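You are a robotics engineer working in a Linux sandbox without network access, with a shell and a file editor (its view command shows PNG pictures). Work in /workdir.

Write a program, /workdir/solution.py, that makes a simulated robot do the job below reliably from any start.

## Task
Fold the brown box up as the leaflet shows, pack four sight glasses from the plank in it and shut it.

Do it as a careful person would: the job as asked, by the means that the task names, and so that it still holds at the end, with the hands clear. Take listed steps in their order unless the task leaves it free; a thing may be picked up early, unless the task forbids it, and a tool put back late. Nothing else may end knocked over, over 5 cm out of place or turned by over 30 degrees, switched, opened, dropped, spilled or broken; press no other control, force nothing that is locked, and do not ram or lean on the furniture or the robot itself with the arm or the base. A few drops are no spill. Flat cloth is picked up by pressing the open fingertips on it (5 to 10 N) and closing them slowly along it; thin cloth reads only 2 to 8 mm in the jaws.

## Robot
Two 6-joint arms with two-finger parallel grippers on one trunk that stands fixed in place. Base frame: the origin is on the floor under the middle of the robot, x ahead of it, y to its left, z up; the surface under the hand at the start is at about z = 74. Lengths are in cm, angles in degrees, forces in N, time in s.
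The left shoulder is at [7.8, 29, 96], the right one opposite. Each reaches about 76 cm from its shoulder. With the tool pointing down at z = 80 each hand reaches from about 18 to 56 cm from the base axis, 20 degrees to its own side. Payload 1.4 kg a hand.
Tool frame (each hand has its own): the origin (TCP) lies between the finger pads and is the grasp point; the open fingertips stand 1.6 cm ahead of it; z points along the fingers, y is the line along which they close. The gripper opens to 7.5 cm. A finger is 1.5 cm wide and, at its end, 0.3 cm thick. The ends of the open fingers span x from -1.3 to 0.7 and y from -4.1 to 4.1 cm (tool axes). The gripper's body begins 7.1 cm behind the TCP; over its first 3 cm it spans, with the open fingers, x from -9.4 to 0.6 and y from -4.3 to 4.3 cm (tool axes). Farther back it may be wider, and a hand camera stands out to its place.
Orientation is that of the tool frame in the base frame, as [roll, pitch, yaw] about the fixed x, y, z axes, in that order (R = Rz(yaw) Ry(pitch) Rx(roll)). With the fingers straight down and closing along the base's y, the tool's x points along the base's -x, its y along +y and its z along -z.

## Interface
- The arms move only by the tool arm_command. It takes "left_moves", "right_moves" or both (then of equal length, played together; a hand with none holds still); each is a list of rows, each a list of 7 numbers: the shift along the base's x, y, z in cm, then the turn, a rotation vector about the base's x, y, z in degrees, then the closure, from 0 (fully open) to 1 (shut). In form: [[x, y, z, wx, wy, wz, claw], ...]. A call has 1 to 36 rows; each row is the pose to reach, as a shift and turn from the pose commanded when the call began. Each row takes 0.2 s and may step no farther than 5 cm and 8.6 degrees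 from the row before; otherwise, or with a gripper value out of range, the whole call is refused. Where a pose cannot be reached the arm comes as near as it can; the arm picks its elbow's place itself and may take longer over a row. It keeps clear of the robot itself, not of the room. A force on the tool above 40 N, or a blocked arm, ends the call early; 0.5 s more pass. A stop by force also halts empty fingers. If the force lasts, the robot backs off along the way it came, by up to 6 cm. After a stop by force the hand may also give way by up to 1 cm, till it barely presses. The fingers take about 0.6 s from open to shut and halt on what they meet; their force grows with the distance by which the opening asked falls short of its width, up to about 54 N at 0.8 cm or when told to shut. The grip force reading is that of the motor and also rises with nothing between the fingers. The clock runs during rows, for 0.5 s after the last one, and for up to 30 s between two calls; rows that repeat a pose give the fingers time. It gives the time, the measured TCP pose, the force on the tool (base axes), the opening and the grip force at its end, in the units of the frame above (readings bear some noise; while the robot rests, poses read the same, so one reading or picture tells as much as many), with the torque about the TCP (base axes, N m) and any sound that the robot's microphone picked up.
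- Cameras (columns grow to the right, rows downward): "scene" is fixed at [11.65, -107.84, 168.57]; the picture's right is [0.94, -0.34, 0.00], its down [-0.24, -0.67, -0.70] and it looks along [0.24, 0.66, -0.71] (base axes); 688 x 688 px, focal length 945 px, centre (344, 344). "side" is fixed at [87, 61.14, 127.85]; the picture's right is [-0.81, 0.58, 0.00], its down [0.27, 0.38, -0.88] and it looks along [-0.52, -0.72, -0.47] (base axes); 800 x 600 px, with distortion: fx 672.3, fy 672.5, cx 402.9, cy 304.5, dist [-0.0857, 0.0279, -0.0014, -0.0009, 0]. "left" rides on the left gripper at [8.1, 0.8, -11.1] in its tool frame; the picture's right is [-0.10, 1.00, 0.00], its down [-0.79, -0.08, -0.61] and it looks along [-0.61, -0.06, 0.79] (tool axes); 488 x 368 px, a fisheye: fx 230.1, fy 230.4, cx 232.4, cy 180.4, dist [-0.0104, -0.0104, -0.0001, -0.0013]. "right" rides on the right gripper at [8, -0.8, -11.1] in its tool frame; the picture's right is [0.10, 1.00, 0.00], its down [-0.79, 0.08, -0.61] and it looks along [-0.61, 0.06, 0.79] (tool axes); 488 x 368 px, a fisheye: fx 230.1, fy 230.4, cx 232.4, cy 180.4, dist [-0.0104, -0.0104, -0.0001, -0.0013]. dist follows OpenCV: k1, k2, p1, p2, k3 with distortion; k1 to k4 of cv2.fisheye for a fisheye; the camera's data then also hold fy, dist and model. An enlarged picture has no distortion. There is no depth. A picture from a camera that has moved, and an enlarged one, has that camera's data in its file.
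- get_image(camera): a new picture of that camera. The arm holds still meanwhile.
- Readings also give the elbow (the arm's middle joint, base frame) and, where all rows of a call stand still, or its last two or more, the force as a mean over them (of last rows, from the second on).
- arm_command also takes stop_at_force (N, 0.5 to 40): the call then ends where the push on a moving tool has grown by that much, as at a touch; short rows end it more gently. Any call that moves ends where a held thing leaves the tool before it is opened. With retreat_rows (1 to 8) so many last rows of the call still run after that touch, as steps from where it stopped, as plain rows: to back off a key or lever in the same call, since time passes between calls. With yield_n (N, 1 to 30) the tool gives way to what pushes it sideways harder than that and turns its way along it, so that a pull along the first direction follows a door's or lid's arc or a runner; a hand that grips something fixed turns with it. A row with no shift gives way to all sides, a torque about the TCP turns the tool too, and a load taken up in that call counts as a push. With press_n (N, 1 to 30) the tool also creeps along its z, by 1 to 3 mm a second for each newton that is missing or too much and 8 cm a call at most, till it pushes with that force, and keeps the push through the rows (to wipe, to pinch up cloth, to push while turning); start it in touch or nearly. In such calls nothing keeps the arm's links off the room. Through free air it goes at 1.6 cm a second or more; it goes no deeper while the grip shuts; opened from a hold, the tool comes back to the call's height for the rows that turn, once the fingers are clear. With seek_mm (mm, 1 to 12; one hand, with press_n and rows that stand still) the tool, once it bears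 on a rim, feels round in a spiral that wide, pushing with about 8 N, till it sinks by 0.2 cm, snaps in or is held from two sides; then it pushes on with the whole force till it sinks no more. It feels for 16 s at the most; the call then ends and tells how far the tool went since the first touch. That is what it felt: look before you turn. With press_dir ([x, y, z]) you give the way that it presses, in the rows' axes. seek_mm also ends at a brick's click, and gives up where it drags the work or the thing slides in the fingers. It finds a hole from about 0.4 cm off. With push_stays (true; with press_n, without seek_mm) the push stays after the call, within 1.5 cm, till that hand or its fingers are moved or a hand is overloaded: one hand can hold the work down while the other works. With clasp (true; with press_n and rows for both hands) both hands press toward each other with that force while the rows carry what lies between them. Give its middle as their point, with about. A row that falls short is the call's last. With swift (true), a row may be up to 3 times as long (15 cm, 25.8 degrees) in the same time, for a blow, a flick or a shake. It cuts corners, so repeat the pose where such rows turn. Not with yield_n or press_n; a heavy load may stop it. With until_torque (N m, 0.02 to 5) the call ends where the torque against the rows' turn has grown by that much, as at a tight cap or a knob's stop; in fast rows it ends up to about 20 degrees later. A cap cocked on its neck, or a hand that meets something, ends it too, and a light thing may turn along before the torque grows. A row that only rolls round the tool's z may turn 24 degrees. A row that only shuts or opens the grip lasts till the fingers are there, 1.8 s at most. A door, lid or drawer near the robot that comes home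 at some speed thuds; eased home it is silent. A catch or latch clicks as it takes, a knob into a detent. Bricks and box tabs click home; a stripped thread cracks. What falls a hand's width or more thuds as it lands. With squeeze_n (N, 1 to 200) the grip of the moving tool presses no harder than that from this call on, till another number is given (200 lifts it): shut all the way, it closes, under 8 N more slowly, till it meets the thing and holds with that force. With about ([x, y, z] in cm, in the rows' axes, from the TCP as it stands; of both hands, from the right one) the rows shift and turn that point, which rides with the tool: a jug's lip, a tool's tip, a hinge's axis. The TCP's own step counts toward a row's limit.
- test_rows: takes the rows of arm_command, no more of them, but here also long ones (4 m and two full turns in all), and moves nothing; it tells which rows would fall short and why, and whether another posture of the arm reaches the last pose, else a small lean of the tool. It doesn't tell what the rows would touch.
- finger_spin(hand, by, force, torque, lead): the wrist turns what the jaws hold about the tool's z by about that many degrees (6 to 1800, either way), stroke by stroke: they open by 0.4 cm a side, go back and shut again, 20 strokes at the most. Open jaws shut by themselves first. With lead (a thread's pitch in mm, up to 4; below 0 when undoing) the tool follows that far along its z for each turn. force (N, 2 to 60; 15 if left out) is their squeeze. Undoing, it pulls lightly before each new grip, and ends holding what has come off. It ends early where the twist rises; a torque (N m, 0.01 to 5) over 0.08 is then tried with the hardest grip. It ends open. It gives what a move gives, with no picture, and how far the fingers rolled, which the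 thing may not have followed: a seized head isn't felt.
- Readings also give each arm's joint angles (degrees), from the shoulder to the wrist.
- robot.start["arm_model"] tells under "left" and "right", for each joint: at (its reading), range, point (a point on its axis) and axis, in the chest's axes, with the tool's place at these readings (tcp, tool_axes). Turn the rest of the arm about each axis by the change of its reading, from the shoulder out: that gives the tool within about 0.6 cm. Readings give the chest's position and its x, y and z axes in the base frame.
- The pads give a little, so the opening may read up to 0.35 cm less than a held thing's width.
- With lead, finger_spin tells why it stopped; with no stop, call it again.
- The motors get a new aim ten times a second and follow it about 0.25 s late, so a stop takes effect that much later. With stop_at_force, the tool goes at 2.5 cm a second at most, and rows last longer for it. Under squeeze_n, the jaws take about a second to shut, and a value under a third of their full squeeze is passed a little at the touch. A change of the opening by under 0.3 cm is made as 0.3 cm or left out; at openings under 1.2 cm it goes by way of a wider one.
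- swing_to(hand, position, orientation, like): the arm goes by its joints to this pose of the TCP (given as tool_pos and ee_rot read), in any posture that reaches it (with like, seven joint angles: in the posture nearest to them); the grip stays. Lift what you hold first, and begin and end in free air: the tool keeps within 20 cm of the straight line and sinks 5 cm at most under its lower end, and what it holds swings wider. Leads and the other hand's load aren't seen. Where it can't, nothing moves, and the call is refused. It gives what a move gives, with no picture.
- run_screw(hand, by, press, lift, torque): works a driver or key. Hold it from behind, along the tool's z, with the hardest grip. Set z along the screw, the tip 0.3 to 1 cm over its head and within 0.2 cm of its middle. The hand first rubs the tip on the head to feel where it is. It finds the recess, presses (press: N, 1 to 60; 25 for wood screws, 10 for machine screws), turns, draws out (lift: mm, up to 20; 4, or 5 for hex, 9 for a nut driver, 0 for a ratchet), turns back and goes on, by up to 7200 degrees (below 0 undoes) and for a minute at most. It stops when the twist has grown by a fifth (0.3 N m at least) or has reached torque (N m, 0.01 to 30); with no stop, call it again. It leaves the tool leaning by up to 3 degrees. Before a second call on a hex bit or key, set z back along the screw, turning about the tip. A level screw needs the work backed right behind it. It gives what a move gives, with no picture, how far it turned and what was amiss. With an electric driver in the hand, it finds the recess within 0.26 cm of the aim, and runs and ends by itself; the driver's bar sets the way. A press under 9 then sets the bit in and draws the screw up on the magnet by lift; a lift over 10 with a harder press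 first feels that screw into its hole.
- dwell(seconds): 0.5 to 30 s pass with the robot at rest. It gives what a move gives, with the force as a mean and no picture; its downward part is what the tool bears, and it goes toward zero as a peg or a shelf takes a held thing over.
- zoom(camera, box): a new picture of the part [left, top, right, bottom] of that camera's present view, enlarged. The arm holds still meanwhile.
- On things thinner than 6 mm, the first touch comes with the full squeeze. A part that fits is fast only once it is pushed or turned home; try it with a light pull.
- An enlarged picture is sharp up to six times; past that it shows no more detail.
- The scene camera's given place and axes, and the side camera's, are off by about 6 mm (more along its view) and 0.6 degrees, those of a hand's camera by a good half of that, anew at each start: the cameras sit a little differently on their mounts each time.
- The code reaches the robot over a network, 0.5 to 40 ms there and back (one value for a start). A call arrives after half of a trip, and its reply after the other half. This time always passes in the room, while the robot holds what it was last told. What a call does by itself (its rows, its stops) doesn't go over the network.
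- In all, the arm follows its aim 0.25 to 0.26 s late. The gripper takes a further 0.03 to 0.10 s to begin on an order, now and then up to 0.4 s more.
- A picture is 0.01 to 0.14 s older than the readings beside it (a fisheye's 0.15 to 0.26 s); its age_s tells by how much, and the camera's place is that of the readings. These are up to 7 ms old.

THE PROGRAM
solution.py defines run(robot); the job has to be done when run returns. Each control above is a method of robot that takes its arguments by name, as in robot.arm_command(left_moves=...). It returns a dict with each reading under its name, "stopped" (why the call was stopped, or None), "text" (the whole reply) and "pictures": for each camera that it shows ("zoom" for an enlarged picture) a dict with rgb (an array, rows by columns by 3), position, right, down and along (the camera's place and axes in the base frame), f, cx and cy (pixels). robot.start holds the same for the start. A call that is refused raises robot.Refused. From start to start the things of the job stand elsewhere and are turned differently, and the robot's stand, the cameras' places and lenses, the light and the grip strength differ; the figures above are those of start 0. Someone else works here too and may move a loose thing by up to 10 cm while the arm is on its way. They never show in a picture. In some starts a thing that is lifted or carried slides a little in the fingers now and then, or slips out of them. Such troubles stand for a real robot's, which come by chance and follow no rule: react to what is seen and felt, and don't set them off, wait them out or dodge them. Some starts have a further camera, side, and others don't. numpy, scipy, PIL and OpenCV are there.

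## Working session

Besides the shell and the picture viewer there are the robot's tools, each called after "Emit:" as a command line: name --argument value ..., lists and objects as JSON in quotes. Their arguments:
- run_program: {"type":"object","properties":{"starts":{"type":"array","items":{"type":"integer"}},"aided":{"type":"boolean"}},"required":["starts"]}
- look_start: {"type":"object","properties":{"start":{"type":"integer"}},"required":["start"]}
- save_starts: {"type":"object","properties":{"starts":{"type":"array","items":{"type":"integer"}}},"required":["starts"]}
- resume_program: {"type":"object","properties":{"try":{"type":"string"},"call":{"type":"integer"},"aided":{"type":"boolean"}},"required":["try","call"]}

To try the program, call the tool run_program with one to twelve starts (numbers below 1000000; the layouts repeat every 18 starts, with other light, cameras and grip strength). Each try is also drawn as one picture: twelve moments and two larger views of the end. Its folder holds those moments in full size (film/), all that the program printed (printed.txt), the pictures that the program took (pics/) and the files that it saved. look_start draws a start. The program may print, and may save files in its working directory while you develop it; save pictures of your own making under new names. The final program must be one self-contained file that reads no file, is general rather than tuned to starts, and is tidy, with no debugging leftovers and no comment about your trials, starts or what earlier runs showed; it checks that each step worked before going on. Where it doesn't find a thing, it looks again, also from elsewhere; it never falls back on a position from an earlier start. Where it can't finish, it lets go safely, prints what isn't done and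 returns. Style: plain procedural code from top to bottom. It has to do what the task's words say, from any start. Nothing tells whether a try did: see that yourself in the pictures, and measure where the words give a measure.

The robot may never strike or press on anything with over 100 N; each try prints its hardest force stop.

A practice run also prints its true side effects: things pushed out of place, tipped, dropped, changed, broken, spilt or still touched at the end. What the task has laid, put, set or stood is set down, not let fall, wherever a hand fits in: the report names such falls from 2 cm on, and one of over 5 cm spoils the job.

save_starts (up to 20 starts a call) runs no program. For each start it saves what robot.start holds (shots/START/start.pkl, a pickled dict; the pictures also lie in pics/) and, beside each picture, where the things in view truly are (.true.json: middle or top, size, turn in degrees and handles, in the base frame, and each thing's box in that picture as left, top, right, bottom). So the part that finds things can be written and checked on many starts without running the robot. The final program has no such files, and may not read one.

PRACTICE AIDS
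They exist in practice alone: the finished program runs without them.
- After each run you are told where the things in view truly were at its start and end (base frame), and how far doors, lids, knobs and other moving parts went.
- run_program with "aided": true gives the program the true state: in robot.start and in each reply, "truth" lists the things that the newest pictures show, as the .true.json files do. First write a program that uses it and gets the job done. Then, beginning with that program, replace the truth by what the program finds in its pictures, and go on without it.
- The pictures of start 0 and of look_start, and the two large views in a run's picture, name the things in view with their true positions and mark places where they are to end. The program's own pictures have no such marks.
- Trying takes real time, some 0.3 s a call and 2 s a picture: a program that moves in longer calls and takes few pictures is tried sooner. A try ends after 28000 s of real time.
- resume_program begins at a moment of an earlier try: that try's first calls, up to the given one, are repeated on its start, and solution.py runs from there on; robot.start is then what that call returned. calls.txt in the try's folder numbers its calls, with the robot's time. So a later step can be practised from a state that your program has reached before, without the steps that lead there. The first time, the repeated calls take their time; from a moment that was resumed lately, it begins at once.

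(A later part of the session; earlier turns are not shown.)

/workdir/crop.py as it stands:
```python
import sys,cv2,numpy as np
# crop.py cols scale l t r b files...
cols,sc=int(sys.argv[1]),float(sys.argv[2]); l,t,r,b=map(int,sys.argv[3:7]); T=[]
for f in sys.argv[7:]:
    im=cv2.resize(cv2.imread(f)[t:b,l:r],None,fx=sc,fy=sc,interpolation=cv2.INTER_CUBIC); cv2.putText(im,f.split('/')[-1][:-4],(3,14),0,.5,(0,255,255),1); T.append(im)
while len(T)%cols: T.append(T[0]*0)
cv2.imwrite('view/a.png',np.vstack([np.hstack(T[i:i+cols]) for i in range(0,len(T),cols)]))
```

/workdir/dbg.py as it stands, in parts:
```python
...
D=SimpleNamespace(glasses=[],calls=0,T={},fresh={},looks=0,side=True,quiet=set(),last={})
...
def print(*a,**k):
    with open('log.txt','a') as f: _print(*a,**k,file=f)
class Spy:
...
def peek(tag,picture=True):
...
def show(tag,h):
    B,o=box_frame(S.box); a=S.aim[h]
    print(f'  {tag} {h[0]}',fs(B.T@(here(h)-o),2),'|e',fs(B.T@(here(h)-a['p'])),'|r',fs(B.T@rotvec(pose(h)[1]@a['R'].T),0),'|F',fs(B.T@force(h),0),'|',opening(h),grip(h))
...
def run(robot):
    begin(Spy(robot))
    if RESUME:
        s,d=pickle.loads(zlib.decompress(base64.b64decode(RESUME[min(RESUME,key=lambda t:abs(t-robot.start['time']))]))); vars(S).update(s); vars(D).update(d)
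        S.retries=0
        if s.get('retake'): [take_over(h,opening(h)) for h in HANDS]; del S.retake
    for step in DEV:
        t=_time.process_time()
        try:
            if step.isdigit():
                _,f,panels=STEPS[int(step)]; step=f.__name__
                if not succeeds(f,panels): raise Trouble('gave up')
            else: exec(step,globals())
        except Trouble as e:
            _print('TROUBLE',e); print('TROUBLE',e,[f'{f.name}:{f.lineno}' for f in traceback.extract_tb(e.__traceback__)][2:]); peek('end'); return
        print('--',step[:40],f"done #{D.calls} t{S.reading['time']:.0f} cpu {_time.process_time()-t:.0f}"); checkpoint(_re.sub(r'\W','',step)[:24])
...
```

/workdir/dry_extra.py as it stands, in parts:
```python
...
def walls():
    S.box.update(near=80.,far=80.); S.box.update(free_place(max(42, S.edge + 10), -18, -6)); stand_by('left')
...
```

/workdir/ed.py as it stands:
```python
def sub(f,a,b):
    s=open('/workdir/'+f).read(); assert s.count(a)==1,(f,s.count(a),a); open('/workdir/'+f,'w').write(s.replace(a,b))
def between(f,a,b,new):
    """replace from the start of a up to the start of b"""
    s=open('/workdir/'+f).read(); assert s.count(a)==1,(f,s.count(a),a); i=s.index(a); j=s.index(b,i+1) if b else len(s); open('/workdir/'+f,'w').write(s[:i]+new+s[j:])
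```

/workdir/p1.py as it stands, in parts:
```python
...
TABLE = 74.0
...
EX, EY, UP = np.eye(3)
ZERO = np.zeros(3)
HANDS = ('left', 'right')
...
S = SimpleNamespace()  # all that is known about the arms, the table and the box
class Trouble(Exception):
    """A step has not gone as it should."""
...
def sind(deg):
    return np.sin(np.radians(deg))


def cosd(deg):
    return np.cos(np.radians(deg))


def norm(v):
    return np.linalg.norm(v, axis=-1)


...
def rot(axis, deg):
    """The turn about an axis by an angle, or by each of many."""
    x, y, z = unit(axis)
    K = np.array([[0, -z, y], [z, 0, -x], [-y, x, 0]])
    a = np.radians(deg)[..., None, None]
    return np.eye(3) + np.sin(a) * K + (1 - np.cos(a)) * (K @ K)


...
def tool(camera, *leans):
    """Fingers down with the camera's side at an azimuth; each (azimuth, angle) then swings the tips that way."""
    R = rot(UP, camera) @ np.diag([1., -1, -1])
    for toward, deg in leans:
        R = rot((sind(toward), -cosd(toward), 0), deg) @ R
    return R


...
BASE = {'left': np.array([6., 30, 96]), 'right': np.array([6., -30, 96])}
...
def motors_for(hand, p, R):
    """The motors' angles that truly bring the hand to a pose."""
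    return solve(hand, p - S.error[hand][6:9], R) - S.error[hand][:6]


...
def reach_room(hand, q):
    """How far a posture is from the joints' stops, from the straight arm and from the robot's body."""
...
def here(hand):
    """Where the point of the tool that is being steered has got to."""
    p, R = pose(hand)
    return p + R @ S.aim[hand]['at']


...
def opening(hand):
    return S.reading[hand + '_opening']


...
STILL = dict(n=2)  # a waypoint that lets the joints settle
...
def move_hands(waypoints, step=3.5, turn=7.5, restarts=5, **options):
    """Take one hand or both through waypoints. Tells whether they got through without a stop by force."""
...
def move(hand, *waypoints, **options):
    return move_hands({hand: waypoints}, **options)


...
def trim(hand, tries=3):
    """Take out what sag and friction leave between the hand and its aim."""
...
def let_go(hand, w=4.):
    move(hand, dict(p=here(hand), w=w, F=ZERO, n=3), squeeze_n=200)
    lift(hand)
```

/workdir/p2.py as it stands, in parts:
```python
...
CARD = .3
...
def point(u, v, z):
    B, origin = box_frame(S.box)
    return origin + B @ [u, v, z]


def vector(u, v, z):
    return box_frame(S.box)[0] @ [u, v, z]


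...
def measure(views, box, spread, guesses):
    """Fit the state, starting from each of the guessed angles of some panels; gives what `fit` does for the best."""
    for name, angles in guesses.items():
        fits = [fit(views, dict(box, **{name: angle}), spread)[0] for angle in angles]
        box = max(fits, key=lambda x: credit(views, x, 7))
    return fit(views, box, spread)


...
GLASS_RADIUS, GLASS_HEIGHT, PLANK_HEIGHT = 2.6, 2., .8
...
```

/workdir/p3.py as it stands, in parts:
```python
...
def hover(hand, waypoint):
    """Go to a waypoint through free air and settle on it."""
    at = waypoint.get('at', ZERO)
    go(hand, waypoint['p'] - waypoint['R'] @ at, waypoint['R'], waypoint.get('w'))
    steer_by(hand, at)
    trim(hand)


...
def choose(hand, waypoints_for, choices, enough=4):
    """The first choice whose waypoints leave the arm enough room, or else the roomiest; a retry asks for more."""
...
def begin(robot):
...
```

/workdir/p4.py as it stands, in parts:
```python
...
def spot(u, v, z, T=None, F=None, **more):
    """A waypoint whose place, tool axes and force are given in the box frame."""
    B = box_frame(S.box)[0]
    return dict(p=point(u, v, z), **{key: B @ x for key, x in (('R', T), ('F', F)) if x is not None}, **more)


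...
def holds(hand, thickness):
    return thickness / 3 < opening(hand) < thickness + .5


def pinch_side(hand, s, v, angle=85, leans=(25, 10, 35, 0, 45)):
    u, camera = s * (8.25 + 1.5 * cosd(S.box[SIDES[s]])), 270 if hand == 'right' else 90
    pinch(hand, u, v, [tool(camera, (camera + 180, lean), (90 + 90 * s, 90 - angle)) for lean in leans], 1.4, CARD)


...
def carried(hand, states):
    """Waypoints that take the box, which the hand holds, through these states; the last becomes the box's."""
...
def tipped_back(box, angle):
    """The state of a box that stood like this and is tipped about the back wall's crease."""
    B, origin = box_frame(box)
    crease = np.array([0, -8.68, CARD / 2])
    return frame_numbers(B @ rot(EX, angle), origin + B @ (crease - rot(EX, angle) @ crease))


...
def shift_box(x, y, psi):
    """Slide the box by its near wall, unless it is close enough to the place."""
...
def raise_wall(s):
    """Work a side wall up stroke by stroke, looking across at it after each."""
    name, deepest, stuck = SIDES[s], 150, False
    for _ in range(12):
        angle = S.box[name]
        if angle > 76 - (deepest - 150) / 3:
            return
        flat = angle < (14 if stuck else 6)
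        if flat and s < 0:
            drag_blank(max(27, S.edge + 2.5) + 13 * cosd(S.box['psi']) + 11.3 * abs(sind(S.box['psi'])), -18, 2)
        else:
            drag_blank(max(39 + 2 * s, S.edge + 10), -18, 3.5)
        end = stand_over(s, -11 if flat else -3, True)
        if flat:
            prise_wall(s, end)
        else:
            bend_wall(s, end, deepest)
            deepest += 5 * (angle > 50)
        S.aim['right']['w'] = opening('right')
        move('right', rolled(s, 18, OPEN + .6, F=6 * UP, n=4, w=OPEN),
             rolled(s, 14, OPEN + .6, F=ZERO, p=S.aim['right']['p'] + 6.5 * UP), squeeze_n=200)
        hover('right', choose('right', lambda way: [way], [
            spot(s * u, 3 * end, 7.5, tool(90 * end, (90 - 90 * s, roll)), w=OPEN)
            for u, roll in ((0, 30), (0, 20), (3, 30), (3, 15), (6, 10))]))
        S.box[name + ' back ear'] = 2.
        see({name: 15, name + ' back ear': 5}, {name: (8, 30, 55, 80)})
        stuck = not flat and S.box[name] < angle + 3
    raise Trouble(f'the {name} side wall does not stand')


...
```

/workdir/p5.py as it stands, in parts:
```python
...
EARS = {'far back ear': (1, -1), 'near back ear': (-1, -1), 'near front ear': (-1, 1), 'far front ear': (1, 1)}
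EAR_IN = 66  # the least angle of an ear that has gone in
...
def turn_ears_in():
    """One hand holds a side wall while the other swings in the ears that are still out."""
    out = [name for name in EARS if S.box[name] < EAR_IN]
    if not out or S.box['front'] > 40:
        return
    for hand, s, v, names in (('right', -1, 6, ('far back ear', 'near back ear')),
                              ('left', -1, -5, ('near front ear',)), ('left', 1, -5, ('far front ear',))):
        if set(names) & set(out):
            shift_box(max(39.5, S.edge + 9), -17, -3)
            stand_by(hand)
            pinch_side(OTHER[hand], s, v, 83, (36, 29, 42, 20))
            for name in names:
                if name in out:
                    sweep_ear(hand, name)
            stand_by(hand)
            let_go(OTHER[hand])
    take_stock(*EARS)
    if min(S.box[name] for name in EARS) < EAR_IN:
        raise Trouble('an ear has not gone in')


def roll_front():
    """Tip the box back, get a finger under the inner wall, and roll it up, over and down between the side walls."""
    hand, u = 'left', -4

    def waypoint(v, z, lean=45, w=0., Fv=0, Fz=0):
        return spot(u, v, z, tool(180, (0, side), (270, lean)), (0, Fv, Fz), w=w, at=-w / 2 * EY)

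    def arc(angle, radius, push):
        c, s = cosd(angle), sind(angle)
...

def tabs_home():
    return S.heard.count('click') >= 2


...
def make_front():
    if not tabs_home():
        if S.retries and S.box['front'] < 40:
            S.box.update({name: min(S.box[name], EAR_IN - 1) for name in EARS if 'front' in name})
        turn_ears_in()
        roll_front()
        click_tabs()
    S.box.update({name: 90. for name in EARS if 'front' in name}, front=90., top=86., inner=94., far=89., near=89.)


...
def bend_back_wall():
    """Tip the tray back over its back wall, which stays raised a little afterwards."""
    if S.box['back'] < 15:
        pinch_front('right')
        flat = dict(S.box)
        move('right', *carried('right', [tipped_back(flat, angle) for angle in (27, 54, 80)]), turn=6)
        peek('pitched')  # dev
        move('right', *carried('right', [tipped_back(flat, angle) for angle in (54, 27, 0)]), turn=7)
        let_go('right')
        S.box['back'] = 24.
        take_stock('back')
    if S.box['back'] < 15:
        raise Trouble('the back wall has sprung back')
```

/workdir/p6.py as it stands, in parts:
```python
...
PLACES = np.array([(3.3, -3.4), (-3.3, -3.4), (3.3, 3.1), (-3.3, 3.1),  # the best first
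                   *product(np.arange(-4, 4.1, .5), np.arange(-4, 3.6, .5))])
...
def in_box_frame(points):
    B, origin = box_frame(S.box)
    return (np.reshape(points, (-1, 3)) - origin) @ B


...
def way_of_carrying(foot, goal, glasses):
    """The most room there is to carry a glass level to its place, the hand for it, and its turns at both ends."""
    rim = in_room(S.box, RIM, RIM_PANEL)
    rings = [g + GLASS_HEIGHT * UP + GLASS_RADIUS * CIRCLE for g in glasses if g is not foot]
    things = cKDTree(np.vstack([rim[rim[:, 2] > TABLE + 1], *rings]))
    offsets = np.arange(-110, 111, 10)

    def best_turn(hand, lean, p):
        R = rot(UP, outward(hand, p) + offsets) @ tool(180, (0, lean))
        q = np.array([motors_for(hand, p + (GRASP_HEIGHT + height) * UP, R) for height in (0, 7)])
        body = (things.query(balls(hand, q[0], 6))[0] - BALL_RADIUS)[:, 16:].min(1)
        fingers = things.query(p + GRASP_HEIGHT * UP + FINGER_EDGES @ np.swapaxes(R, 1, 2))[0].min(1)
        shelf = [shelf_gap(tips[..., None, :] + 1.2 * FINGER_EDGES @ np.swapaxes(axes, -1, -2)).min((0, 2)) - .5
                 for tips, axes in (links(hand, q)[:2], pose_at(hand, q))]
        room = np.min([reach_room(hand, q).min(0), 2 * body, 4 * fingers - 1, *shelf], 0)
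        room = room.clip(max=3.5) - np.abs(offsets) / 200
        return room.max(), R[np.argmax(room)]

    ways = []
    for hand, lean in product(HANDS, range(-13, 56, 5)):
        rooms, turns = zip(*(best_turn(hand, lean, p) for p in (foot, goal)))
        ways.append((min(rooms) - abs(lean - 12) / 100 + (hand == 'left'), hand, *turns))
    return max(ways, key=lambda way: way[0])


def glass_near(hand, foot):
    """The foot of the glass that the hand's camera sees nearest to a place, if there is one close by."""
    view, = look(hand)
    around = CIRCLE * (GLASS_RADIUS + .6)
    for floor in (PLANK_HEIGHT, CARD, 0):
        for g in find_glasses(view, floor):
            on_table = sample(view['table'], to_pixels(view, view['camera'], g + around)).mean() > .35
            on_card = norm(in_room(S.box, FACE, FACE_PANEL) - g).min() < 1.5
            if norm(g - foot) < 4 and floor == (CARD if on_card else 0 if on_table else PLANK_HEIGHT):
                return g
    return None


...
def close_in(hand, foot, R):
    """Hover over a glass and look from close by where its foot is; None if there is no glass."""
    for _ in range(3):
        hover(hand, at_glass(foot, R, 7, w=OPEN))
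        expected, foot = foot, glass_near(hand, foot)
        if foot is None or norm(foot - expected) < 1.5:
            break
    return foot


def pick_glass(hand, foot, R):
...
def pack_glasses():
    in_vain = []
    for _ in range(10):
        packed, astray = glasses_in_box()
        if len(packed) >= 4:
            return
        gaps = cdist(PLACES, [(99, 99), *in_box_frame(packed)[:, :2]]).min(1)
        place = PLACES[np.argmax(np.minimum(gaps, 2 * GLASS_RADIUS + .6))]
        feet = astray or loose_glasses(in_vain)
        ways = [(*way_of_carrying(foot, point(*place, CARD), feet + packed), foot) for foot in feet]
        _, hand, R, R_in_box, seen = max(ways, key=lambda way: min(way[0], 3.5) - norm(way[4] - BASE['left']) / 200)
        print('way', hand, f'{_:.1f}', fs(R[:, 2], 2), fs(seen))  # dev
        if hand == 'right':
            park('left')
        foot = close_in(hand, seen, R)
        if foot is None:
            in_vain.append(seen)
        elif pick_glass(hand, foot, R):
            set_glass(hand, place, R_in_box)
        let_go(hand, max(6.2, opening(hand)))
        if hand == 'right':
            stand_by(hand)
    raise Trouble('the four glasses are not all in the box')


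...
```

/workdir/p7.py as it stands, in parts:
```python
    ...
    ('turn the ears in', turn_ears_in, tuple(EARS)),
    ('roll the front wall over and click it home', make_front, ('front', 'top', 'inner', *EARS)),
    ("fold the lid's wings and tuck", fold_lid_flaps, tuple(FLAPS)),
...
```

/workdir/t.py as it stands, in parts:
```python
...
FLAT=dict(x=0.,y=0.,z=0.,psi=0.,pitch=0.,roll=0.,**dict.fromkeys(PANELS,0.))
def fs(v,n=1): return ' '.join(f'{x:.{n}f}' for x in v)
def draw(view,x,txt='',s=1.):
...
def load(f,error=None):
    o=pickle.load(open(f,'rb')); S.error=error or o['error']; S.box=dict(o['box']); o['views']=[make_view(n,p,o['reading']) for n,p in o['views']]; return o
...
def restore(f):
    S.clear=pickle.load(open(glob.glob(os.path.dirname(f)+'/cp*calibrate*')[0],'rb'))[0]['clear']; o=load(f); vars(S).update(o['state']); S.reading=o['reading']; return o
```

```bash
cd /workdir; awk '$1>=722 && $1<=735' runs/104_start59/trace.txt | cut -c1-170 | sed -E 's/succeeds:[0-9]+ //'; grep -h "== pitched" runs/104*/log.txt; awk '$1>=684 && $1<=699' runs/104_start59/trace.txt | sed -E 's/succeeds:[0-9]+ //; s/ l [^|]*\|//' | cut -c1-170; ls runs/104_start59/pics | grep -E "side.png|scene.png" | tail -22 | tr '\n' ' '
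```

```text
722 arm_command pack_glasses:1677 pick_glass:1635 l 30.1 15.3 77.4 F 0 0 0 w 5.16 g 23.0 | r 33.2 -26.5 100.2 F 0 2 0 w 7.5 g 0.1
723 arm_command pack_glasses:1677 pick_glass:1638 l 29.5 15.7 82.3 F 2 -0 -2 w 5.16 g 23.5 | r 33.2 -26.5 100.2 F -1 -1 0 w 7.5 g 0.0
724 arm_command pack_glasses:1677 pick_glass:1639 trim:329 l 30.1 15.5 82.1 F -1 2 0 w 5.16 g 23.3 | r 33.2 -26.5 100.2 F -0 1 0 w 7.5 g 0.1
725 arm_command pack_glasses:1678 set_glass:1647 l 36.2 -14.9 82.1 F -3 5 -1 w 5.16 g 23.5 | r 33.2 -26.5 100.2 F -0 0 -0 w 7.5 g 0.1
726 arm_command pack_glasses:1678 set_glass:1648 trim:329 l 37.5 -14.3 81.8 F 1 0 0 w 5.16 g 23.3 | r 33.2 -26.5 100.2 F 0 1 -0 w 7.5 g 0.1
727 arm_command pack_glasses:1678 set_glass:1648 trim:329 l 37.9 -14.1 81.7 F -0 -1 -0 w 5.16 g 23.6 | r 33.2 -26.5 100.2 F -2 1 -1 w 7.5 g 0.0
728 dwell pack_glasses:1678 set_glass:1651 see:1871 see:689 look:1866 look:536 wait:314 l 37.9 -14.1 81.7 F -0 -0 -0 w 5.16 g 23.6 | r 33.2 -26.5 100.2 F -0
729 get_image pack_glasses:1678 set_glass:1651 see:1871 see:689 look:1866 look:537 
730 get_image pack_glasses:1678 set_glass:1651 see:1871 see:689 look:1866 look:537 
731 arm_command pack_glasses:1678 set_glass:1653 l 37.9 -14.2 77.7 F -1 2 0 w 5.16 g 23.4 | r 33.2 -26.5 100.3 F 0 0 0 w 7.5 g 0.0
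732 arm_command pack_glasses:1678 set_glass:1654 l 37.9 -14.2 77.1 F -2 3 7 w 5.16 g 23.2 | r 33.2 -26.5 100.3 F -1 -0 0 w 7.5 g 0.2
733 arm_command pack_glasses:1679 let_go:375 l 37.9 -14.2 77.1 F 2 -1 10 w 6.22 g 0.1 | r 33.2 -26.5 100.3 F 0 1 0 w 7.5 g 0.1
734 arm_command pack_glasses:1679 let_go:376 lift:371 l 36.6 -12.2 82.6 F 0 0 -2 w 6.22 g 0.0 | r 33.2 -26.5 100.3 F 0 0 0 w 7.5 g 0.1
735 arm_command pack_glasses:1663 glasses_in_box:1553 watch:816 go:776 l 34.1 -2.3 98.4 F 0 0 -2 w 7.5 g 0.0 | r 33.2 -26.5 100.3 F -0 0 0 w 7.5 g 0.0
== pitched #788 t1053 box 38.6 -20.3 -11 tilt 79 bk 79
== pitched #577 t829 box 36.0 -19.0 -11 tilt 78 Fbe 88 Nbe 88 in 94 bk 75 lid 4
== pitched #695 t940 box 34.7 -17.7 -16 tilt 68 Nbe 79 in 93 bk 25
== pitched #813 t1118 box 36.3 -17.8 -10 tilt 78 bk 76
== pitched #730 t1000 box 37.1 -18.5 -8 tilt 77 fr 90 bk 76
== pitched #744 t1019 box 36.9 -20.0 -9 tilt 77 bk 74
== pitched #808 t1074 box 35.5 -18.6 -12 tilt 77 in 91 bk 75 lid 3
== pitched #654 t920 box 38.7 -17.2 -9 tilt 78 Fbe 89 bk 78
== pitched #693 t972 box 39.3 -23.2 0 tilt 77 bk 77
== pitched #790 t1089 box 41.1 -20.3 -10 tilt 79 Fbe 89 bk 79
684 arm_command bend_back_wall:1518 pinch_front:1045 pinch:1022 approach:1011 hover:782 go:776 r 39.0 -0.6 83.8 F -2 -3 1 w 4.5 g 0.3
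685 arm_command bend_back_wall:1518 pinch_front:1045 pinch:1022 approach:1011 hover:784 trim:329 r 38.3 -1.1 83.3 F 2 2 -1 w 4.5 g 0.0
686 arm_command bend_back_wall:1518 pinch_front:1045 pinch:1022 approach:1011 hover:784 trim:329 r 38.2 -1.0 83.4 F 2 3 -2 w 4.5 g 0.0
687 arm_command bend_back_wall:1518 pinch_front:1045 pinch:1022 approach:1011 hover:784 trim:329 r 38.4 -1.1 83.6 F -0 -0 -1 w 4.5 g 0.0
688 dwell bend_back_wall:1518 pinch_front:1045 pinch:1022 approach:1012 see:1871 see:689 look:1866 look:536 wait:314 r 38.5 -1.1 83.6 F -0 -1 -0 w 4.5 g 0.1
689 get_image bend_back_wall:1518 pinch_front:1045 pinch:1022 approach:1012 see:1871 see:689 look:1866 look:537 
690 get_image bend_back_wall:1518 pinch_front:1045 pinch:1022 approach:1012 see:1871 see:689 look:1866 look:537 
691 arm_command bend_back_wall:1518 pinch_front:1045 pinch:1023 r 38.6 -0.9 77.7 F -2 -0 1 w 4.5 g 0.1
692 arm_command bend_back_wall:1518 pinch_front:1045 pinch:1024 trim:329 r 38.3 -0.9 77.1 F -1 -1 1 w 4.5 g 0.1
693 arm_command bend_back_wall:1518 pinch_front:1045 pinch:1025 r 38.2 -0.8 77.0 F 1 1 2 w 0.86 g 50.6
694 arm_command bend_back_wall:1520 r 34.0 -17.1 93.8 F 0 -2 15 w 1.56 g 51.1
695 get_image bend_back_wall:1521 peek:1852 
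696 arm_command bend_back_wall:1522 r 38.3 -0.7 77.1 F -1 -2 1 w 0.86 g 51.0
697 arm_command bend_back_wall:1523 let_go:375 r 38.2 -0.8 76.8 F -2 -2 0 w 4.0 g 0.1
698 arm_command bend_back_wall:1523 let_go:376 lift:371 r 39.0 -0.0 83.5 F 0 1 -2 w 4.0 g 0.0
699 arm_command bend_back_wall:1525 take_stock:830 stand_by:822 watch:816 go:776 r 38.8 -0.3 83.5 F 0 0 -1 w 4.0 g 0.1
467_side.png 473_side.png 492_side.png 511_side.png 540_side.png 550_side.png 581_side.png 585_side.png 619_scene.png 628_side.png 640_scene.png 649_side.png 660_scene.png 670_side.png 707_side.png 729_side.png 748_side.png 872_side.png 902_side.png 954_side.png 983_side.png 988_side.png 
```

```bash
cd /workdir; python3 - <<'E'
import pickle,glob,re
for d in sorted(glob.glob('/workdir/runs/09[6-9]_start*')+glob.glob('/workdir/runs/10[0-4]_start*')):
    out=[]
    for f in sorted(glob.glob(d+'/look*.pkl'))[::-1]:
        o=pickle.load(open(f,'rb'))
        if 'bend_back_wall' in o['where'] and 'pinch' in o['where']:
            t=o['stale']; out=[f"{k[:9]} {t[k]:.0f}" for k in ('near','far','near back ear','far back ear','top','back','lid') if k in t]; break
    if out: print(d[-12:],*out,'|',*[l.strip()[22:] for l in open(d+'/log.txt') if '== pitched' in l])
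E
python3 crop.py 3 2.2 300 200 620 470 runs/104_start59/pics/{707,729,748}_side.png
```

```text
s/098_start4 near 89 far 89 near back 79 far back  83 top 81 back -0 lid 0 | box 37.2 -23.7 -5 tilt 77 Fbe 88 Nbe 88 bk 76
s/098_start6 near 89 far 90 near back 84 far back  85 top 87 back -0 lid 0 | box 35.9 -18.5 -8 tilt 77 Fbe 88 Nbe 88 bk 76
s/098_start8 near 89 far 89 near back 83 far back  85 top 87 back -0 lid 0 | ox 37.4 -19.9 -9 tilt 78 Fbe 89 Nbe 88 bk 78
s/098_start9 near 89 far 89 near back 84 far back  82 top 83 back 0 lid -0 | ox 38.2 -21.5 -9 tilt 79 Fbe 89 Nbe 89 bk 79
/099_start10 near 89 far 89 near back 82 far back  85 top 87 back 2 lid -1 | box 38.5 -20.2 -9 tilt 77 Fbe 88 Nbe 88 bk 77
/099_start11 near 89 far 89 near back 86 far back  79 top 87 back -0 lid 0 | box 36.7 -18.2 -7 tilt 77 Fbe 88 in 96 bk 75
/102_start18 near 89 far 89 near back 88 far back  83 top 86 back 1 lid -2 | box 38.0 -19.5 -10 tilt 77 Fbe 88 bk 75
/102_start19 near 89 far 89 near back 88 far back  86 top 85 back 0 lid -0 | ox 38.6 -20.3 -10 tilt 78 bk 78
/102_start20 near 88 far 88 near back 88 far back  87 top 75 back 0 lid -0 | ox 37.2 -18.9 -8 tilt 76 bk 76
/102_start21 near 89 far 88 near back 90 far back  84 top 79 back 2 lid -1 | box 38.2 -18.5 -8 tilt 78 Fbe 88 bk 78
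/102_start24 near 89 far 89 near back 88 far back  90 top 82 back -0 lid 0 | box 36.0 -20.3 -10 tilt 78 bk 78
/102_start26 near 89 far 89 near back 85 far back  87 top 84 back -0 lid 0 | box 36.4 -18.9 -11 tilt 78 Nbe 88 bk 78
/102_start33 near 89 far 89 near back 89 far back  87 top 86 back 1 lid -1 | box 38.2 -20.4 -11 tilt 82 bk 82
/102_start34 near 89 far 89 near back 85 far back  88 top 86 back -0 lid 0 | box 37.8 -23.6 -9 tilt 78 Nbe 88 bk 78
/102_start35 near 89 far 89 near back 88 far back  86 top 85 back 1 lid -1 | ox 41.3 -19.6 -9 tilt 79 bk 79
/103_start38 near 89 far 89 near back 89 far back  83 top 86 back -0 lid 0 | ox 38.3 -19.6 -9 tilt 79 Fbe 89 bk 79
/103_start40 near 89 far 89 near back 86 far back  77 top 88 back -0 lid 0 | box 37.5 -23.7 -4 tilt 80 Fbe 89 top 82 in 98 bk 79
/103_start43 near 89 far 89 near back 89 far back  86 top 88 back -0 lid 0 | box 37.7 -20.6 -12 tilt 78 bk 78
/103_start45 near 89 far 89 near back 89 far back  79 top 87 back -0 lid 0 | box 37.7 -20.0 -10 tilt 79 Fbe 89 top 83 in 98 bk 79
/103_start46 near 89 far 89 near back 84 far back  88 top 88 back 2 lid -1 | ox 37.6 -19.0 -10 tilt 78 Nbe 88 bk 78
/103_start47 near 89 far 89 near back 89 far back  85 top 88 back -0 lid 0 | box 36.4 -19.1 -9 tilt 77 Fbe 88 in 92 bk 75
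/103_start48 near 89 far 89 near back 88 far back  86 top 85 back -0 lid 0 | ox 36.6 -20.4 -8 tilt 77 bk 76
/103_start49 near 88 far 88 near back 89 far back  86 top 78 back 0 lid -0 | box 40.1 -19.4 -9 tilt 78 bk 78
/103_start50 near 89 far 89 near back 88 far back  86 top 89 back 2 lid -1 | ox 38.7 -20.4 -10 tilt 78 in 91 bk 78
/104_start54 near 89 far 89 near back 89 far back  86 top 89 back 0 lid -0 | box 38.6 -20.3 -11 tilt 79 bk 79
/104_start56 near 89 far 89 near back 84 far back  85 top 86 back 0 lid -0 | ox 36.0 -19.0 -11 tilt 78 Fbe 88 Nbe 88 in 94 bk 75 lid 4
/104_start59 near 89 far 89 near back 75 far back  84 top 88 back 2 lid -1 | ox 34.7 -17.7 -16 tilt 68 Nbe 79 in 93 bk 25
/104_start60 near 89 far 89 near back 86 far back  88 top 89 back -0 lid 0 | box 36.3 -17.8 -10 tilt 78 bk 76
/104_start61 near 90 far 90 near back 88 far back  86 top 92 back 0 lid -0 | box 37.1 -18.5 -8 tilt 77 fr 90 bk 76
/104_start62 near 90 far 89 near back 89 far back  85 top 88 back -0 lid 0 | box 36.9 -20.0 -9 tilt 77 bk 74
/104_start65 near 89 far 89 near back 88 far back  86 top 89 back -0 lid 0 | box 35.5 -18.6 -12 tilt 77 in 91 bk 75 lid 3
/104_start68 near 89 far 89 near back 89 far back  85 top 88 back 1 lid -1 | ox 38.7 -17.2 -9 tilt 78 Fbe 89 bk 78
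/104_start70 near 89 far 89 near back 87 far back  88 top 78 back -0 lid 0 | ox 39.3 -23.2 0 tilt 77 bk 77
/104_start71 near 89 far 89 near back 89 far back  86 top 88 back -0 lid 0 | box 41.1 -20.3 -10 tilt 79 Fbe 89 bk 79
```

View /workdir/view/a.png

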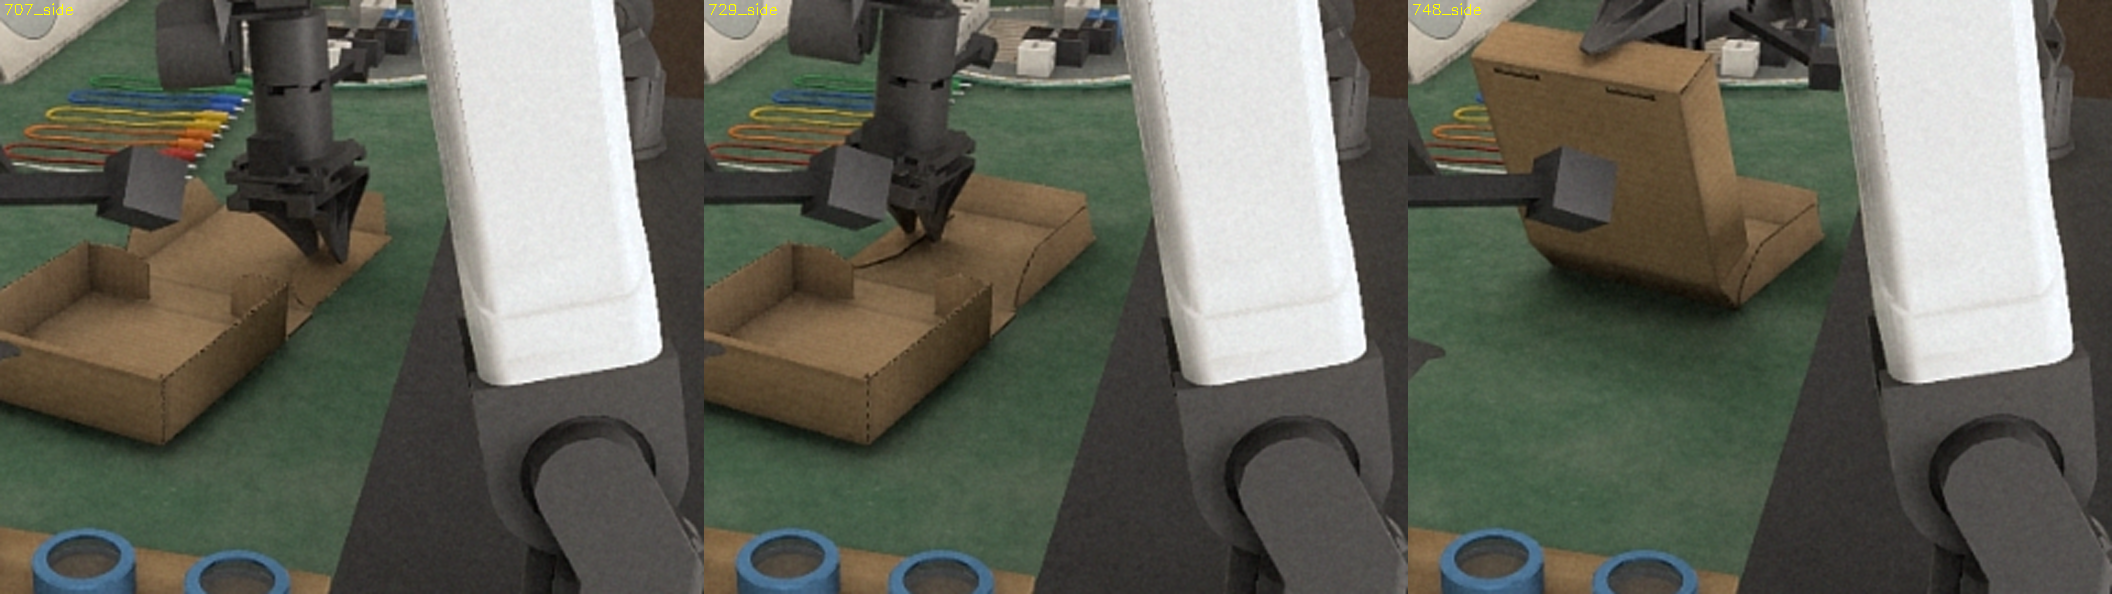

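```bash
cd /workdir; grep -E "Nbe|^  ear|'T'" runs/104_start59/log.txt | sed -n '4,30p' | cut -c1-170; for s in 54 56 57 60 61 62 65 67 68 70 71; do echo "$s $(grep -E '^  ear r|== bent' runs/104_start$s/log.txt | head -4 | sed -E 's/== bent #[0-9]+ t[0-9]+ box [^(]*\([^)]*\)//; s/\|r[^|]*//; s/\| 3.*//' | tr '\n' ' ')"; done; for s in 54 56 60 61 62 65 68 70 71; do grep -A1 "bend_back_wall:1520" runs/104_start$s/trace.txt | head -1 | sed -E 's/.*\| //'; done
```

```text
bend 49 gap 3.7 w 3.98 3.38/20 3.0/19 1.36/17 1.84/22 == held #277 t346 box 38.1 -17.5 -37 (e -1.37 -0.41 0.2) N 141 Nfe -15 Nbe -16
== see raise_wall:1221 #283 t353 box 38.1 -17.5 -37 (e -1.28 -0.29 0.2) N 84(86) Nfe 0(0) Nbe 0(-1)
['T', 'far back', '0.14 -0.83']
  ear r 7.02 -4.76 1.54 |e 1.6 0.6 0.2 |r 1 -3 0 |F -2 -2 0 | 3.6 0.1
['T', 'near bac', '0.07 -0.90']
  ear r -6.32 -5.27 1.44 |e -0.9 0.1 0.1 |r 0 2 -0 |F 1 -0 2 | 3.6 0.0
== bent #428 t536 box 39.1 -13.9 -20 (e -1.63 -0.55 -1.5) F 75 Fbe 85 Nbe 162
== see approach:1012 #438 t557 box 39.0 -14.0 -21 (e -1.19 -0.16 0.6) F 75(82) Nbe 86(85)
['T', 'near fro', '0.14 -0.76']
  ear l -6.74 4.80 1.04 |e -0.6 -0.0 -0.3 |r -0 2 0 |F -1 1 1 | 3.58 0.1
== bent #446 t576 box 38.8 -14.0 -21 (e -0.99 -0.16 0.6) Nfe 165 Nbe 75
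== see approach:1012 #456 t592 box 38.7 -14.0 -21 (e -1.01 -0.09 0.5) F 75(82) Nbe 75(85)
['T', 'far fron', '0.07 -0.84']
  ear l 7.34 4.61 1.83 |e 1.2 -0.2 0.5 |r -1 -3 0 |F -6 2 2 | 3.58 0.1
== see take_stock:832 #473 t626 box 38.5 -14.0 -20 (e -1.21 -0.24 0.1) Nbe 75(85)
== pitched #695 t940 box 34.7 -17.7 -16 tilt 68 Nbe 79 in 93 bk 25
== see take_stock:832 #703 t956 box 37.2 -9.4 -15 (e -1.36 -0.52 0.3) Nbe 85(80) top 80(86) bk 17(31) lid 14(0)
54   ear r 6.95 -4.80 1.80 |e 1.5 0.6 0.5 |F -3 -1 0   F 77 N 82 Fbe 163   ear r -6.61 -4.89 1.47 |e -1.2 0.5 0.2 |F 1 -0 0   Fbe 87 Nbe 168 
56   ear r 6.88 -5.01 1.47 |e 1.4 0.4 0.2 |F -2 -1 1   F 76 N 82 Fbe 164   ear r -6.37 -5.13 1.38 |e -0.9 0.3 0.1 |F 3 -1 0   F 73 Fbe 86 Nbe 167 
57   ear r 6.90 -5.18 1.37 |e 1.4 0.2 0.1 |F -3 -1 1   F 76 N 83 Fbe 168   ear r -6.64 -5.30 1.13 |e -1.2 0.1 -0.2 |F 2 -1 0   Fbe 89 Nbe 167 
60   ear r 6.83 -5.08 1.42 |e 1.4 0.3 0.1 |F -3 -1 2   F 77 N 82 Fbe 168   ear r -6.62 -4.97 1.22 |e -1.2 0.4 -0.1 |F 3 -1 -0   Fbe 89 Nbe 167 
61   ear r 7.14 -5.36 1.49 |e 1.7 0.0 0.2 |F 1 -0 2   F 78 Fbe 165   ear r -6.32 -5.29 1.04 |e -0.9 0.1 -0.3 |F 3 -1 -0   Fbe 87 Nbe 166 
62   ear r 7.26 -5.23 1.40 |e 1.8 0.2 0.1 |F -3 -0 1   F 77 N 82 Fbe 164   ear r -6.27 -5.40 1.30 |e -0.8 -0.0 0.0 |F 3 -1 0   Fbe 86 Nbe 167 
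65   ear r 7.45 -5.20 1.34 |e 2.0 0.2 0.0 |F -3 -1 2   F 77 Fbe 164   ear r -5.97 -5.51 1.01 |e -0.5 -0.1 -0.3 |F 4 -2 -1   F 74 Fbe 86 Nbe 165 
67   ear r 6.96 -4.82 1.85 |e 1.5 0.6 0.6 |F -2 -0 0   F 72 N 83 Fbe 166   ear r -6.86 -4.79 1.51 |e -1.4 0.6 0.2 |F 0 -1 -1   Fbe 88 Nbe 167 
68   ear r 7.00 -4.82 1.66 |e 1.5 0.6 0.4 |F -3 -1 1   F 76 N 82 Fbe 163   ear r -6.52 -4.97 1.42 |e -1.1 0.4 0.1 |F 0 -2 1   Fbe 86 Nbe 169 
70   ear r 7.17 -4.93 1.82 |e 1.7 0.4 0.5 |F -4 -1 1   F 77 Fbe 170   ear r -6.49 -4.51 1.50 |e -1.0 0.9 0.2 |F 3 -2 -0   Fbe 90 Nbe 168 
71   ear r 7.06 -4.93 1.75 |e 1.6 0.4 0.5 |F -3 -1 1   F 74 N 82 Fbe 164   ear r -6.26 -5.00 1.44 |e -0.8 0.4 0.1 |F 4 -2 0   Nfe -0 Fbe 86 Nbe 167 
r 39.3 -21.2 90.7 F -1 -3 8 w 0.89 g 54.2
r 35.8 -19.6 91.5 F 1 0 2 w 0.87 g 51.1
r 35.6 -17.7 91.1 F 1 -1 2 w 0.9 g 60.0
r 37.9 -18.6 89.8 F -0 0 2 w 0.88 g 54.0
r 35.0 -21.0 92.0 F -1 -0 2 w 0.88 g 53.4
r 35.4 -19.1 90.6 F 1 -0 2 w 0.88 g 57.9
r 39.5 -17.3 90.1 F 1 -0 4 w 0.9 g 58.8
r 38.3 -24.2 91.5 F -1 1 3 w 0.9 g 51.9
r 41.0 -20.7 90.5 F 1 -2 6 w 0.9 g 54.2
```

```bash
cd /workdir; cat > e.py <<'E'
from ed import *
sub('p4.py',"if angle > 76 - (deepest - 150) / 3:","if angle > 78 - 2 * s - (deepest - 150) / 4:")
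sub('p5.py',"""    if not out or S.box['front'] > 40:
        return
""","""    if not out:
        return
""")
sub('p5.py',"""('left', -1, -5, ('near front ear',)), ('left', 1, -5, ('far front ear',))):""","""('left', -1, -4.5, ('near front ear',)), ('left', 1, -4.5, ('far front ear',))):""")
between('p5.py','def roll_front():','def tabs_home():','''# The way of the inner fingertip as it rolls the inner wall: v and z, the tool's lean, its opening, the force along v
# and z. A wall that has been rolled before gives sooner than the front wall, so the outer finger props that up.
FIRST_ROLL = ((6.9, 7.7, 38, 4.4, 3, 2), (5.5, 6.5, 30, 5.2, 2, 3), (5, 4.9, 22, 5.1, 1, 5), (5, 3.4, 12, 4.3, 1, 5),
              (5.5, 2.1, 3, 3.4, 1, 5), (6.3, 1.4, 0, 2.4, 1, 4))
LATER_ROLL = ((4.9, 5.4, 30, 4.6, 5, 1), (5, 3.7, 15, 4, 3, 4), *FIRST_ROLL[-2:])


def inner_wall_angle():
    return S.box['front'] + S.box['top'] + S.box['inner']


def roll_front():
    """Stand the front wall up with the left hand, and roll the inner wall over and down between the side walls."""
    hand, u = 'left', -4

    def waypoint(v, z, lean=45, w=0., Fv=0, Fz=0):
        return spot(u, v, z, tool(180, (0, side), (270, lean)), (0, Fv, Fz), w=w, at=-w / 2 * EY)

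    def arc(angle, radius, push):
        c, s = cosd(angle), sind(angle)
        return dict(waypoint(8.65 + radius * c, radius * s, 45, 0, push * s, -push * c), n=3)

    def push_on(way, behind, most):
        if not move(hand, way, step=.7, turn=4) or (here(hand) - way['p']) @ behind > most:
            show('lag', hand), peek('lag')  # dev
            move(hand, dict(p=here(hand) + 2 * (behind + UP), F=ZERO), spot(u, 18, 10))
            raise Trouble('the front wall does not give way')
        print(f"{(here(hand) - way['p']) @ behind:.1f}", end=' ')  # dev
        if S.retries: peek('on')  # dev

    shift_box(max(39.5, S.edge + 9), -17, -3)
    pinch_side('right', 1, -4, 83)
    side = choose(hand, lambda side: [spot(u, v, z, tool(180, (0, side), (270, lean)), w=0.)
                                      for v, z, lean in ((20.5, 3.9, 45), (8.3, 1.4, 0))], (34, 28, 22), 2)
    flat = dict(S.box)
    held_down = dict(p=S.aim['right']['p'], R=rot(vector(1, 0, 0), -4) @ S.aim['right']['R'], F=9 * UP, n=3)
    if inner_wall_angle() < 85:  # the box is tipped back so that a finger gets under the inner wall
        hover(hand, waypoint(21.5, 10))
        move('right', *carried('right', [tipped_back(flat, 18)]), turn=3)
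        S.box = flat
        move(hand, waypoint(20.5, 3.9))
        trim(hand)
        move(hand, waypoint(15, 3.5), step=1)
        move_hands({hand: [arc(angle, 7, 2) for angle in (34, 44, 54)], 'right': [held_down]})
        raising, rolling = (arc(66, 7.1, 3), arc(78, 7.3, 3), arc(90, 7.5, 3)), FIRST_ROLL
    else:
        hover(hand, waypoint(12, 10.5, 45, 5.2))
        move_hands({hand: [waypoint(12, 6.3, 45, 5.2)], 'right': [held_down]})
        trim(hand)
        raising, rolling = (waypoint(7.4, 6.3, 45, 5.2, 2), waypoint(5.2, 6.9, 45, 5.2, 5)), LATER_ROLL
    for way in raising:
        push_on(way, vector(0, 1, 0), 1.2)
    move('right', dict(p=held_down['p'] - vector(.2, 0, 0), R=rot(vector(0, 1, 0), -8) @ held_down['R']))
    trim(hand, 1)
    peek('90'), show('', hand), show('', 'right')  # dev
    S.box.update(front=48., top=44., inner=52.)  # as the walls spring back if they are let go
    for way in rolling:
        push_on(waypoint(*way), UP, 2.3)
    move(hand, spot(u, 8.3, 1.4, F=ZERO, w=0., at=ZERO, n=5), dict(n=3), squeeze_n=200)
    peek('shut'), show('', hand)  # dev
    for _ in range(2):
        if opening(hand) > 1.2 and here(hand)[2] < TABLE + 2.7:  # the tabs drag on the base: squeeze lower down
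            move(hand, dict(p=np.r_[here(hand)[:2], TABLE + 1], w=opening(hand) + 1.2, n=3), STILL, dict(w=0., n=7))
            peek('again'), show('', hand)  # dev
    if not holds(hand, 3 * CARD) or here(hand)[2] > TABLE + 3 or norm((here(hand) - S.aim[hand]['p'])[:2]) > 1.8:
        raise Trouble('the inner wall has not rolled over the ears')
    if D.force and not S.retries: raise Trouble('forced')  # dev
    let_go('right')
    S.box.update({name: 90. for name in EARS if 'front' in name}, front=90., top=75., inner=105., far=88., near=88.)


''')
sub('p5.py',"""        if S.retries and S.box['front'] < 40:
            S.box.update({name: min(S.box[name], EAR_IN - 1) for name in EARS if 'front' in name})
        turn_ears_in()
""","""        if S.retries and inner_wall_angle() < 40:  # an ear has stood in the front wall's way
            S.box.update({name: min(S.box[name], EAR_IN - 1) for name in EARS if 'front' in name})
            turn_ears_in()
""")
sub('p7.py',"('front', 'top', 'inner', *EARS)","('front', 'inner', *EARS)")
sub('p2.py',"    for name, angles in guesses.items():\n","    for name, angles in list(guesses.items()) * len(guesses):\n")
sub('p5.py',"""        move('right', *carried('right', [tipped_back(flat, angle) for angle in (27, 54, 80)]), turn=6)
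        peek('pitched')  # dev
        move('right', *carried('right', [tipped_back(flat, angle) for angle in (54, 27, 0)]), turn=7)
""","""        for _ in range(3):
            move('right', *carried('right', [tipped_back(flat, angle) for angle in (27, 54, 80)]), turn=6)
            peek('pitched'), show('', 'right')  # dev
            jammed = opening('right') > 1.15  # on an ear, which slips in as the wall lies down again
            move('right', *carried('right', [tipped_back(flat, angle) for angle in (54, 27, 0)]), turn=7)
            if not jammed:
                break
""")
sub('p6.py','"""The most room there is to carry a glass level to its place, the hand for it, and its turns at both ends."""','"""The least cramped way to carry a glass level to its place: how cramped, the hand, its turns at both ends."""')
between('p6.py',"        room = np.min([reach_room(hand, q).min(0), 2 * body","def glass_near",'''        rooms = np.array([reach_room(hand, q).min(0), 2 * body, 4 * fingers - 1, np.minimum(*shelf)])
        cost = ((3.5 - rooms).clip(0) ** 2).sum(0) + np.abs(offsets) / 200
        return cost.min(), R[np.argmin(cost)]

    ways = []
    for hand, lean in product(HANDS, range(-13, 56, 5)):
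        costs, turns = zip(*(best_turn(hand, lean, p) for p in (foot, goal)))
        ways.append((sum(costs) + abs(lean - 12) / 100 + 2 * (hand == 'right'), hand, *turns))
    return min(ways, key=lambda way: way[0])


''')
sub('p6.py',"max(ways, key=lambda way: min(way[0], 3.5) - norm(way[4] - BASE['left']) / 200)","min(ways, key=lambda way: max(way[0], 1) + norm(way[4] - BASE['left']) / 200)")
sub('dbg.py',"    begin(Spy(robot))\n","    begin(Spy(robot)); D.force=FORCE(robot.start)\n")
sub('dbg.py',"def fs(v","FORCE=lambda start:False\ndef fs(v")
E
python3 e.py; cat > z15.py <<'E'
exec(open('/workdir/t.py').read())
import sys
for d in sorted(glob.glob('runs/104_start*')):
    fl=[x for x in sorted(glob.glob(d+'/look*')) if 'loose_glasses' in pickle.load(open(x,'rb'))['where']]
    lines=[l for l in open(d+'/log.txt') if l.startswith(('in box','loose'))]; o=[]
    for k,f in enumerate(fl[:4]):
        restore(f); packed=[point(*g,CARD) for g in eval(lines[2*k][7:])]; feet=[np.array(g) for g in eval(lines[2*k+1][6:])]
        gaps = cdist(PLACES, [(99, 99), *in_box_frame(packed)[:, :2]]).min(1)
        place = PLACES[np.argmax(np.minimum(gaps, 2 * GLASS_RADIUS + .6))]
        if k<3 and len(feet)>1: continue
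        ways = [(*way_of_carrying(foot, point(*place, CARD), feet + packed), foot) for foot in feet]
        c, hand, R, R2, seen = min(ways, key=lambda way: max(way[0], 1) + norm(way[4] - BASE['left']) / 200)
        o.append(f'{hand[0]} {c:.1f} z {fs(R[:,2],2)} x {fs(R[:2,0],1)} / z {fs(R2[:,2],2)} x {fs(R2[:2,0],1)} at {fs(seen[:2])} to {place} rr {reach_room(hand,motors_for(hand,seen+.55*UP,R)):.1f}')
    print(d[-2:],*o)
E
python3 z15.py; head -3 runs/104_start57/trace.txt | cut -c1-200; cat dd.sh; grep -n "D\b\|D=" dry*.py | head
```

```text
1 dwell succeeds:1798 calibrate:931 find_blank:852 look:1866 look:536 wait:314 l 30.8 13.0 95.3 F 0 -0 -0 w 7.5 g 0.1 | r 30.0 -15.0 102.0 F 1 -0 -0 w 7.5 g 0.1
2 get_image succeeds:1798 calibrate:931 find_blank:852 look:1866 look:537 
3 arm_command succeeds:1798 calibrate:932 park:839 go:776 l 29.8 45.2 97.5 F 0 0 0 w 7.5 g 0.1 | r 30.0 -15.0 102.0 F -0 -1 0 w 7.5 g 0.0
#!/bin/bash
export OMP_NUM_THREADS=1 OPENBLAS_NUM_THREADS=1; cd /workdir; s=$1; shift; n=$#; a="${@:1:$((n/2))}"; b="${@:$((n/2+1))}"
python3 dry.py "$s" $a > /tmp/d1 2>&1 & python3 dry.py "$s" $b > /tmp/d2 2>&1; wait; cat /tmp/d1 /tmp/d2 | cut -c1-330 | awk '/^ /{k=$1 $4; if(s[k]++<1) print; next} {delete s; print}'Traceback (most recent call last):
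  File "/workdir/z15.py", line 12, in <module>
    c, hand, R, R2, seen = min(ways, key=lambda way: max(way[0], 1) + norm(way[4] - BASE['left']) / 200)
                           ~~~^^^^^^^^^^^^^^^^^^^^^^^^^^^^^^^^^^^^^^^^^^^^^^^^^^^^^^^^^^^^^^^^^^^^^^^^^^
ValueError: min() iterable argument is empty
```

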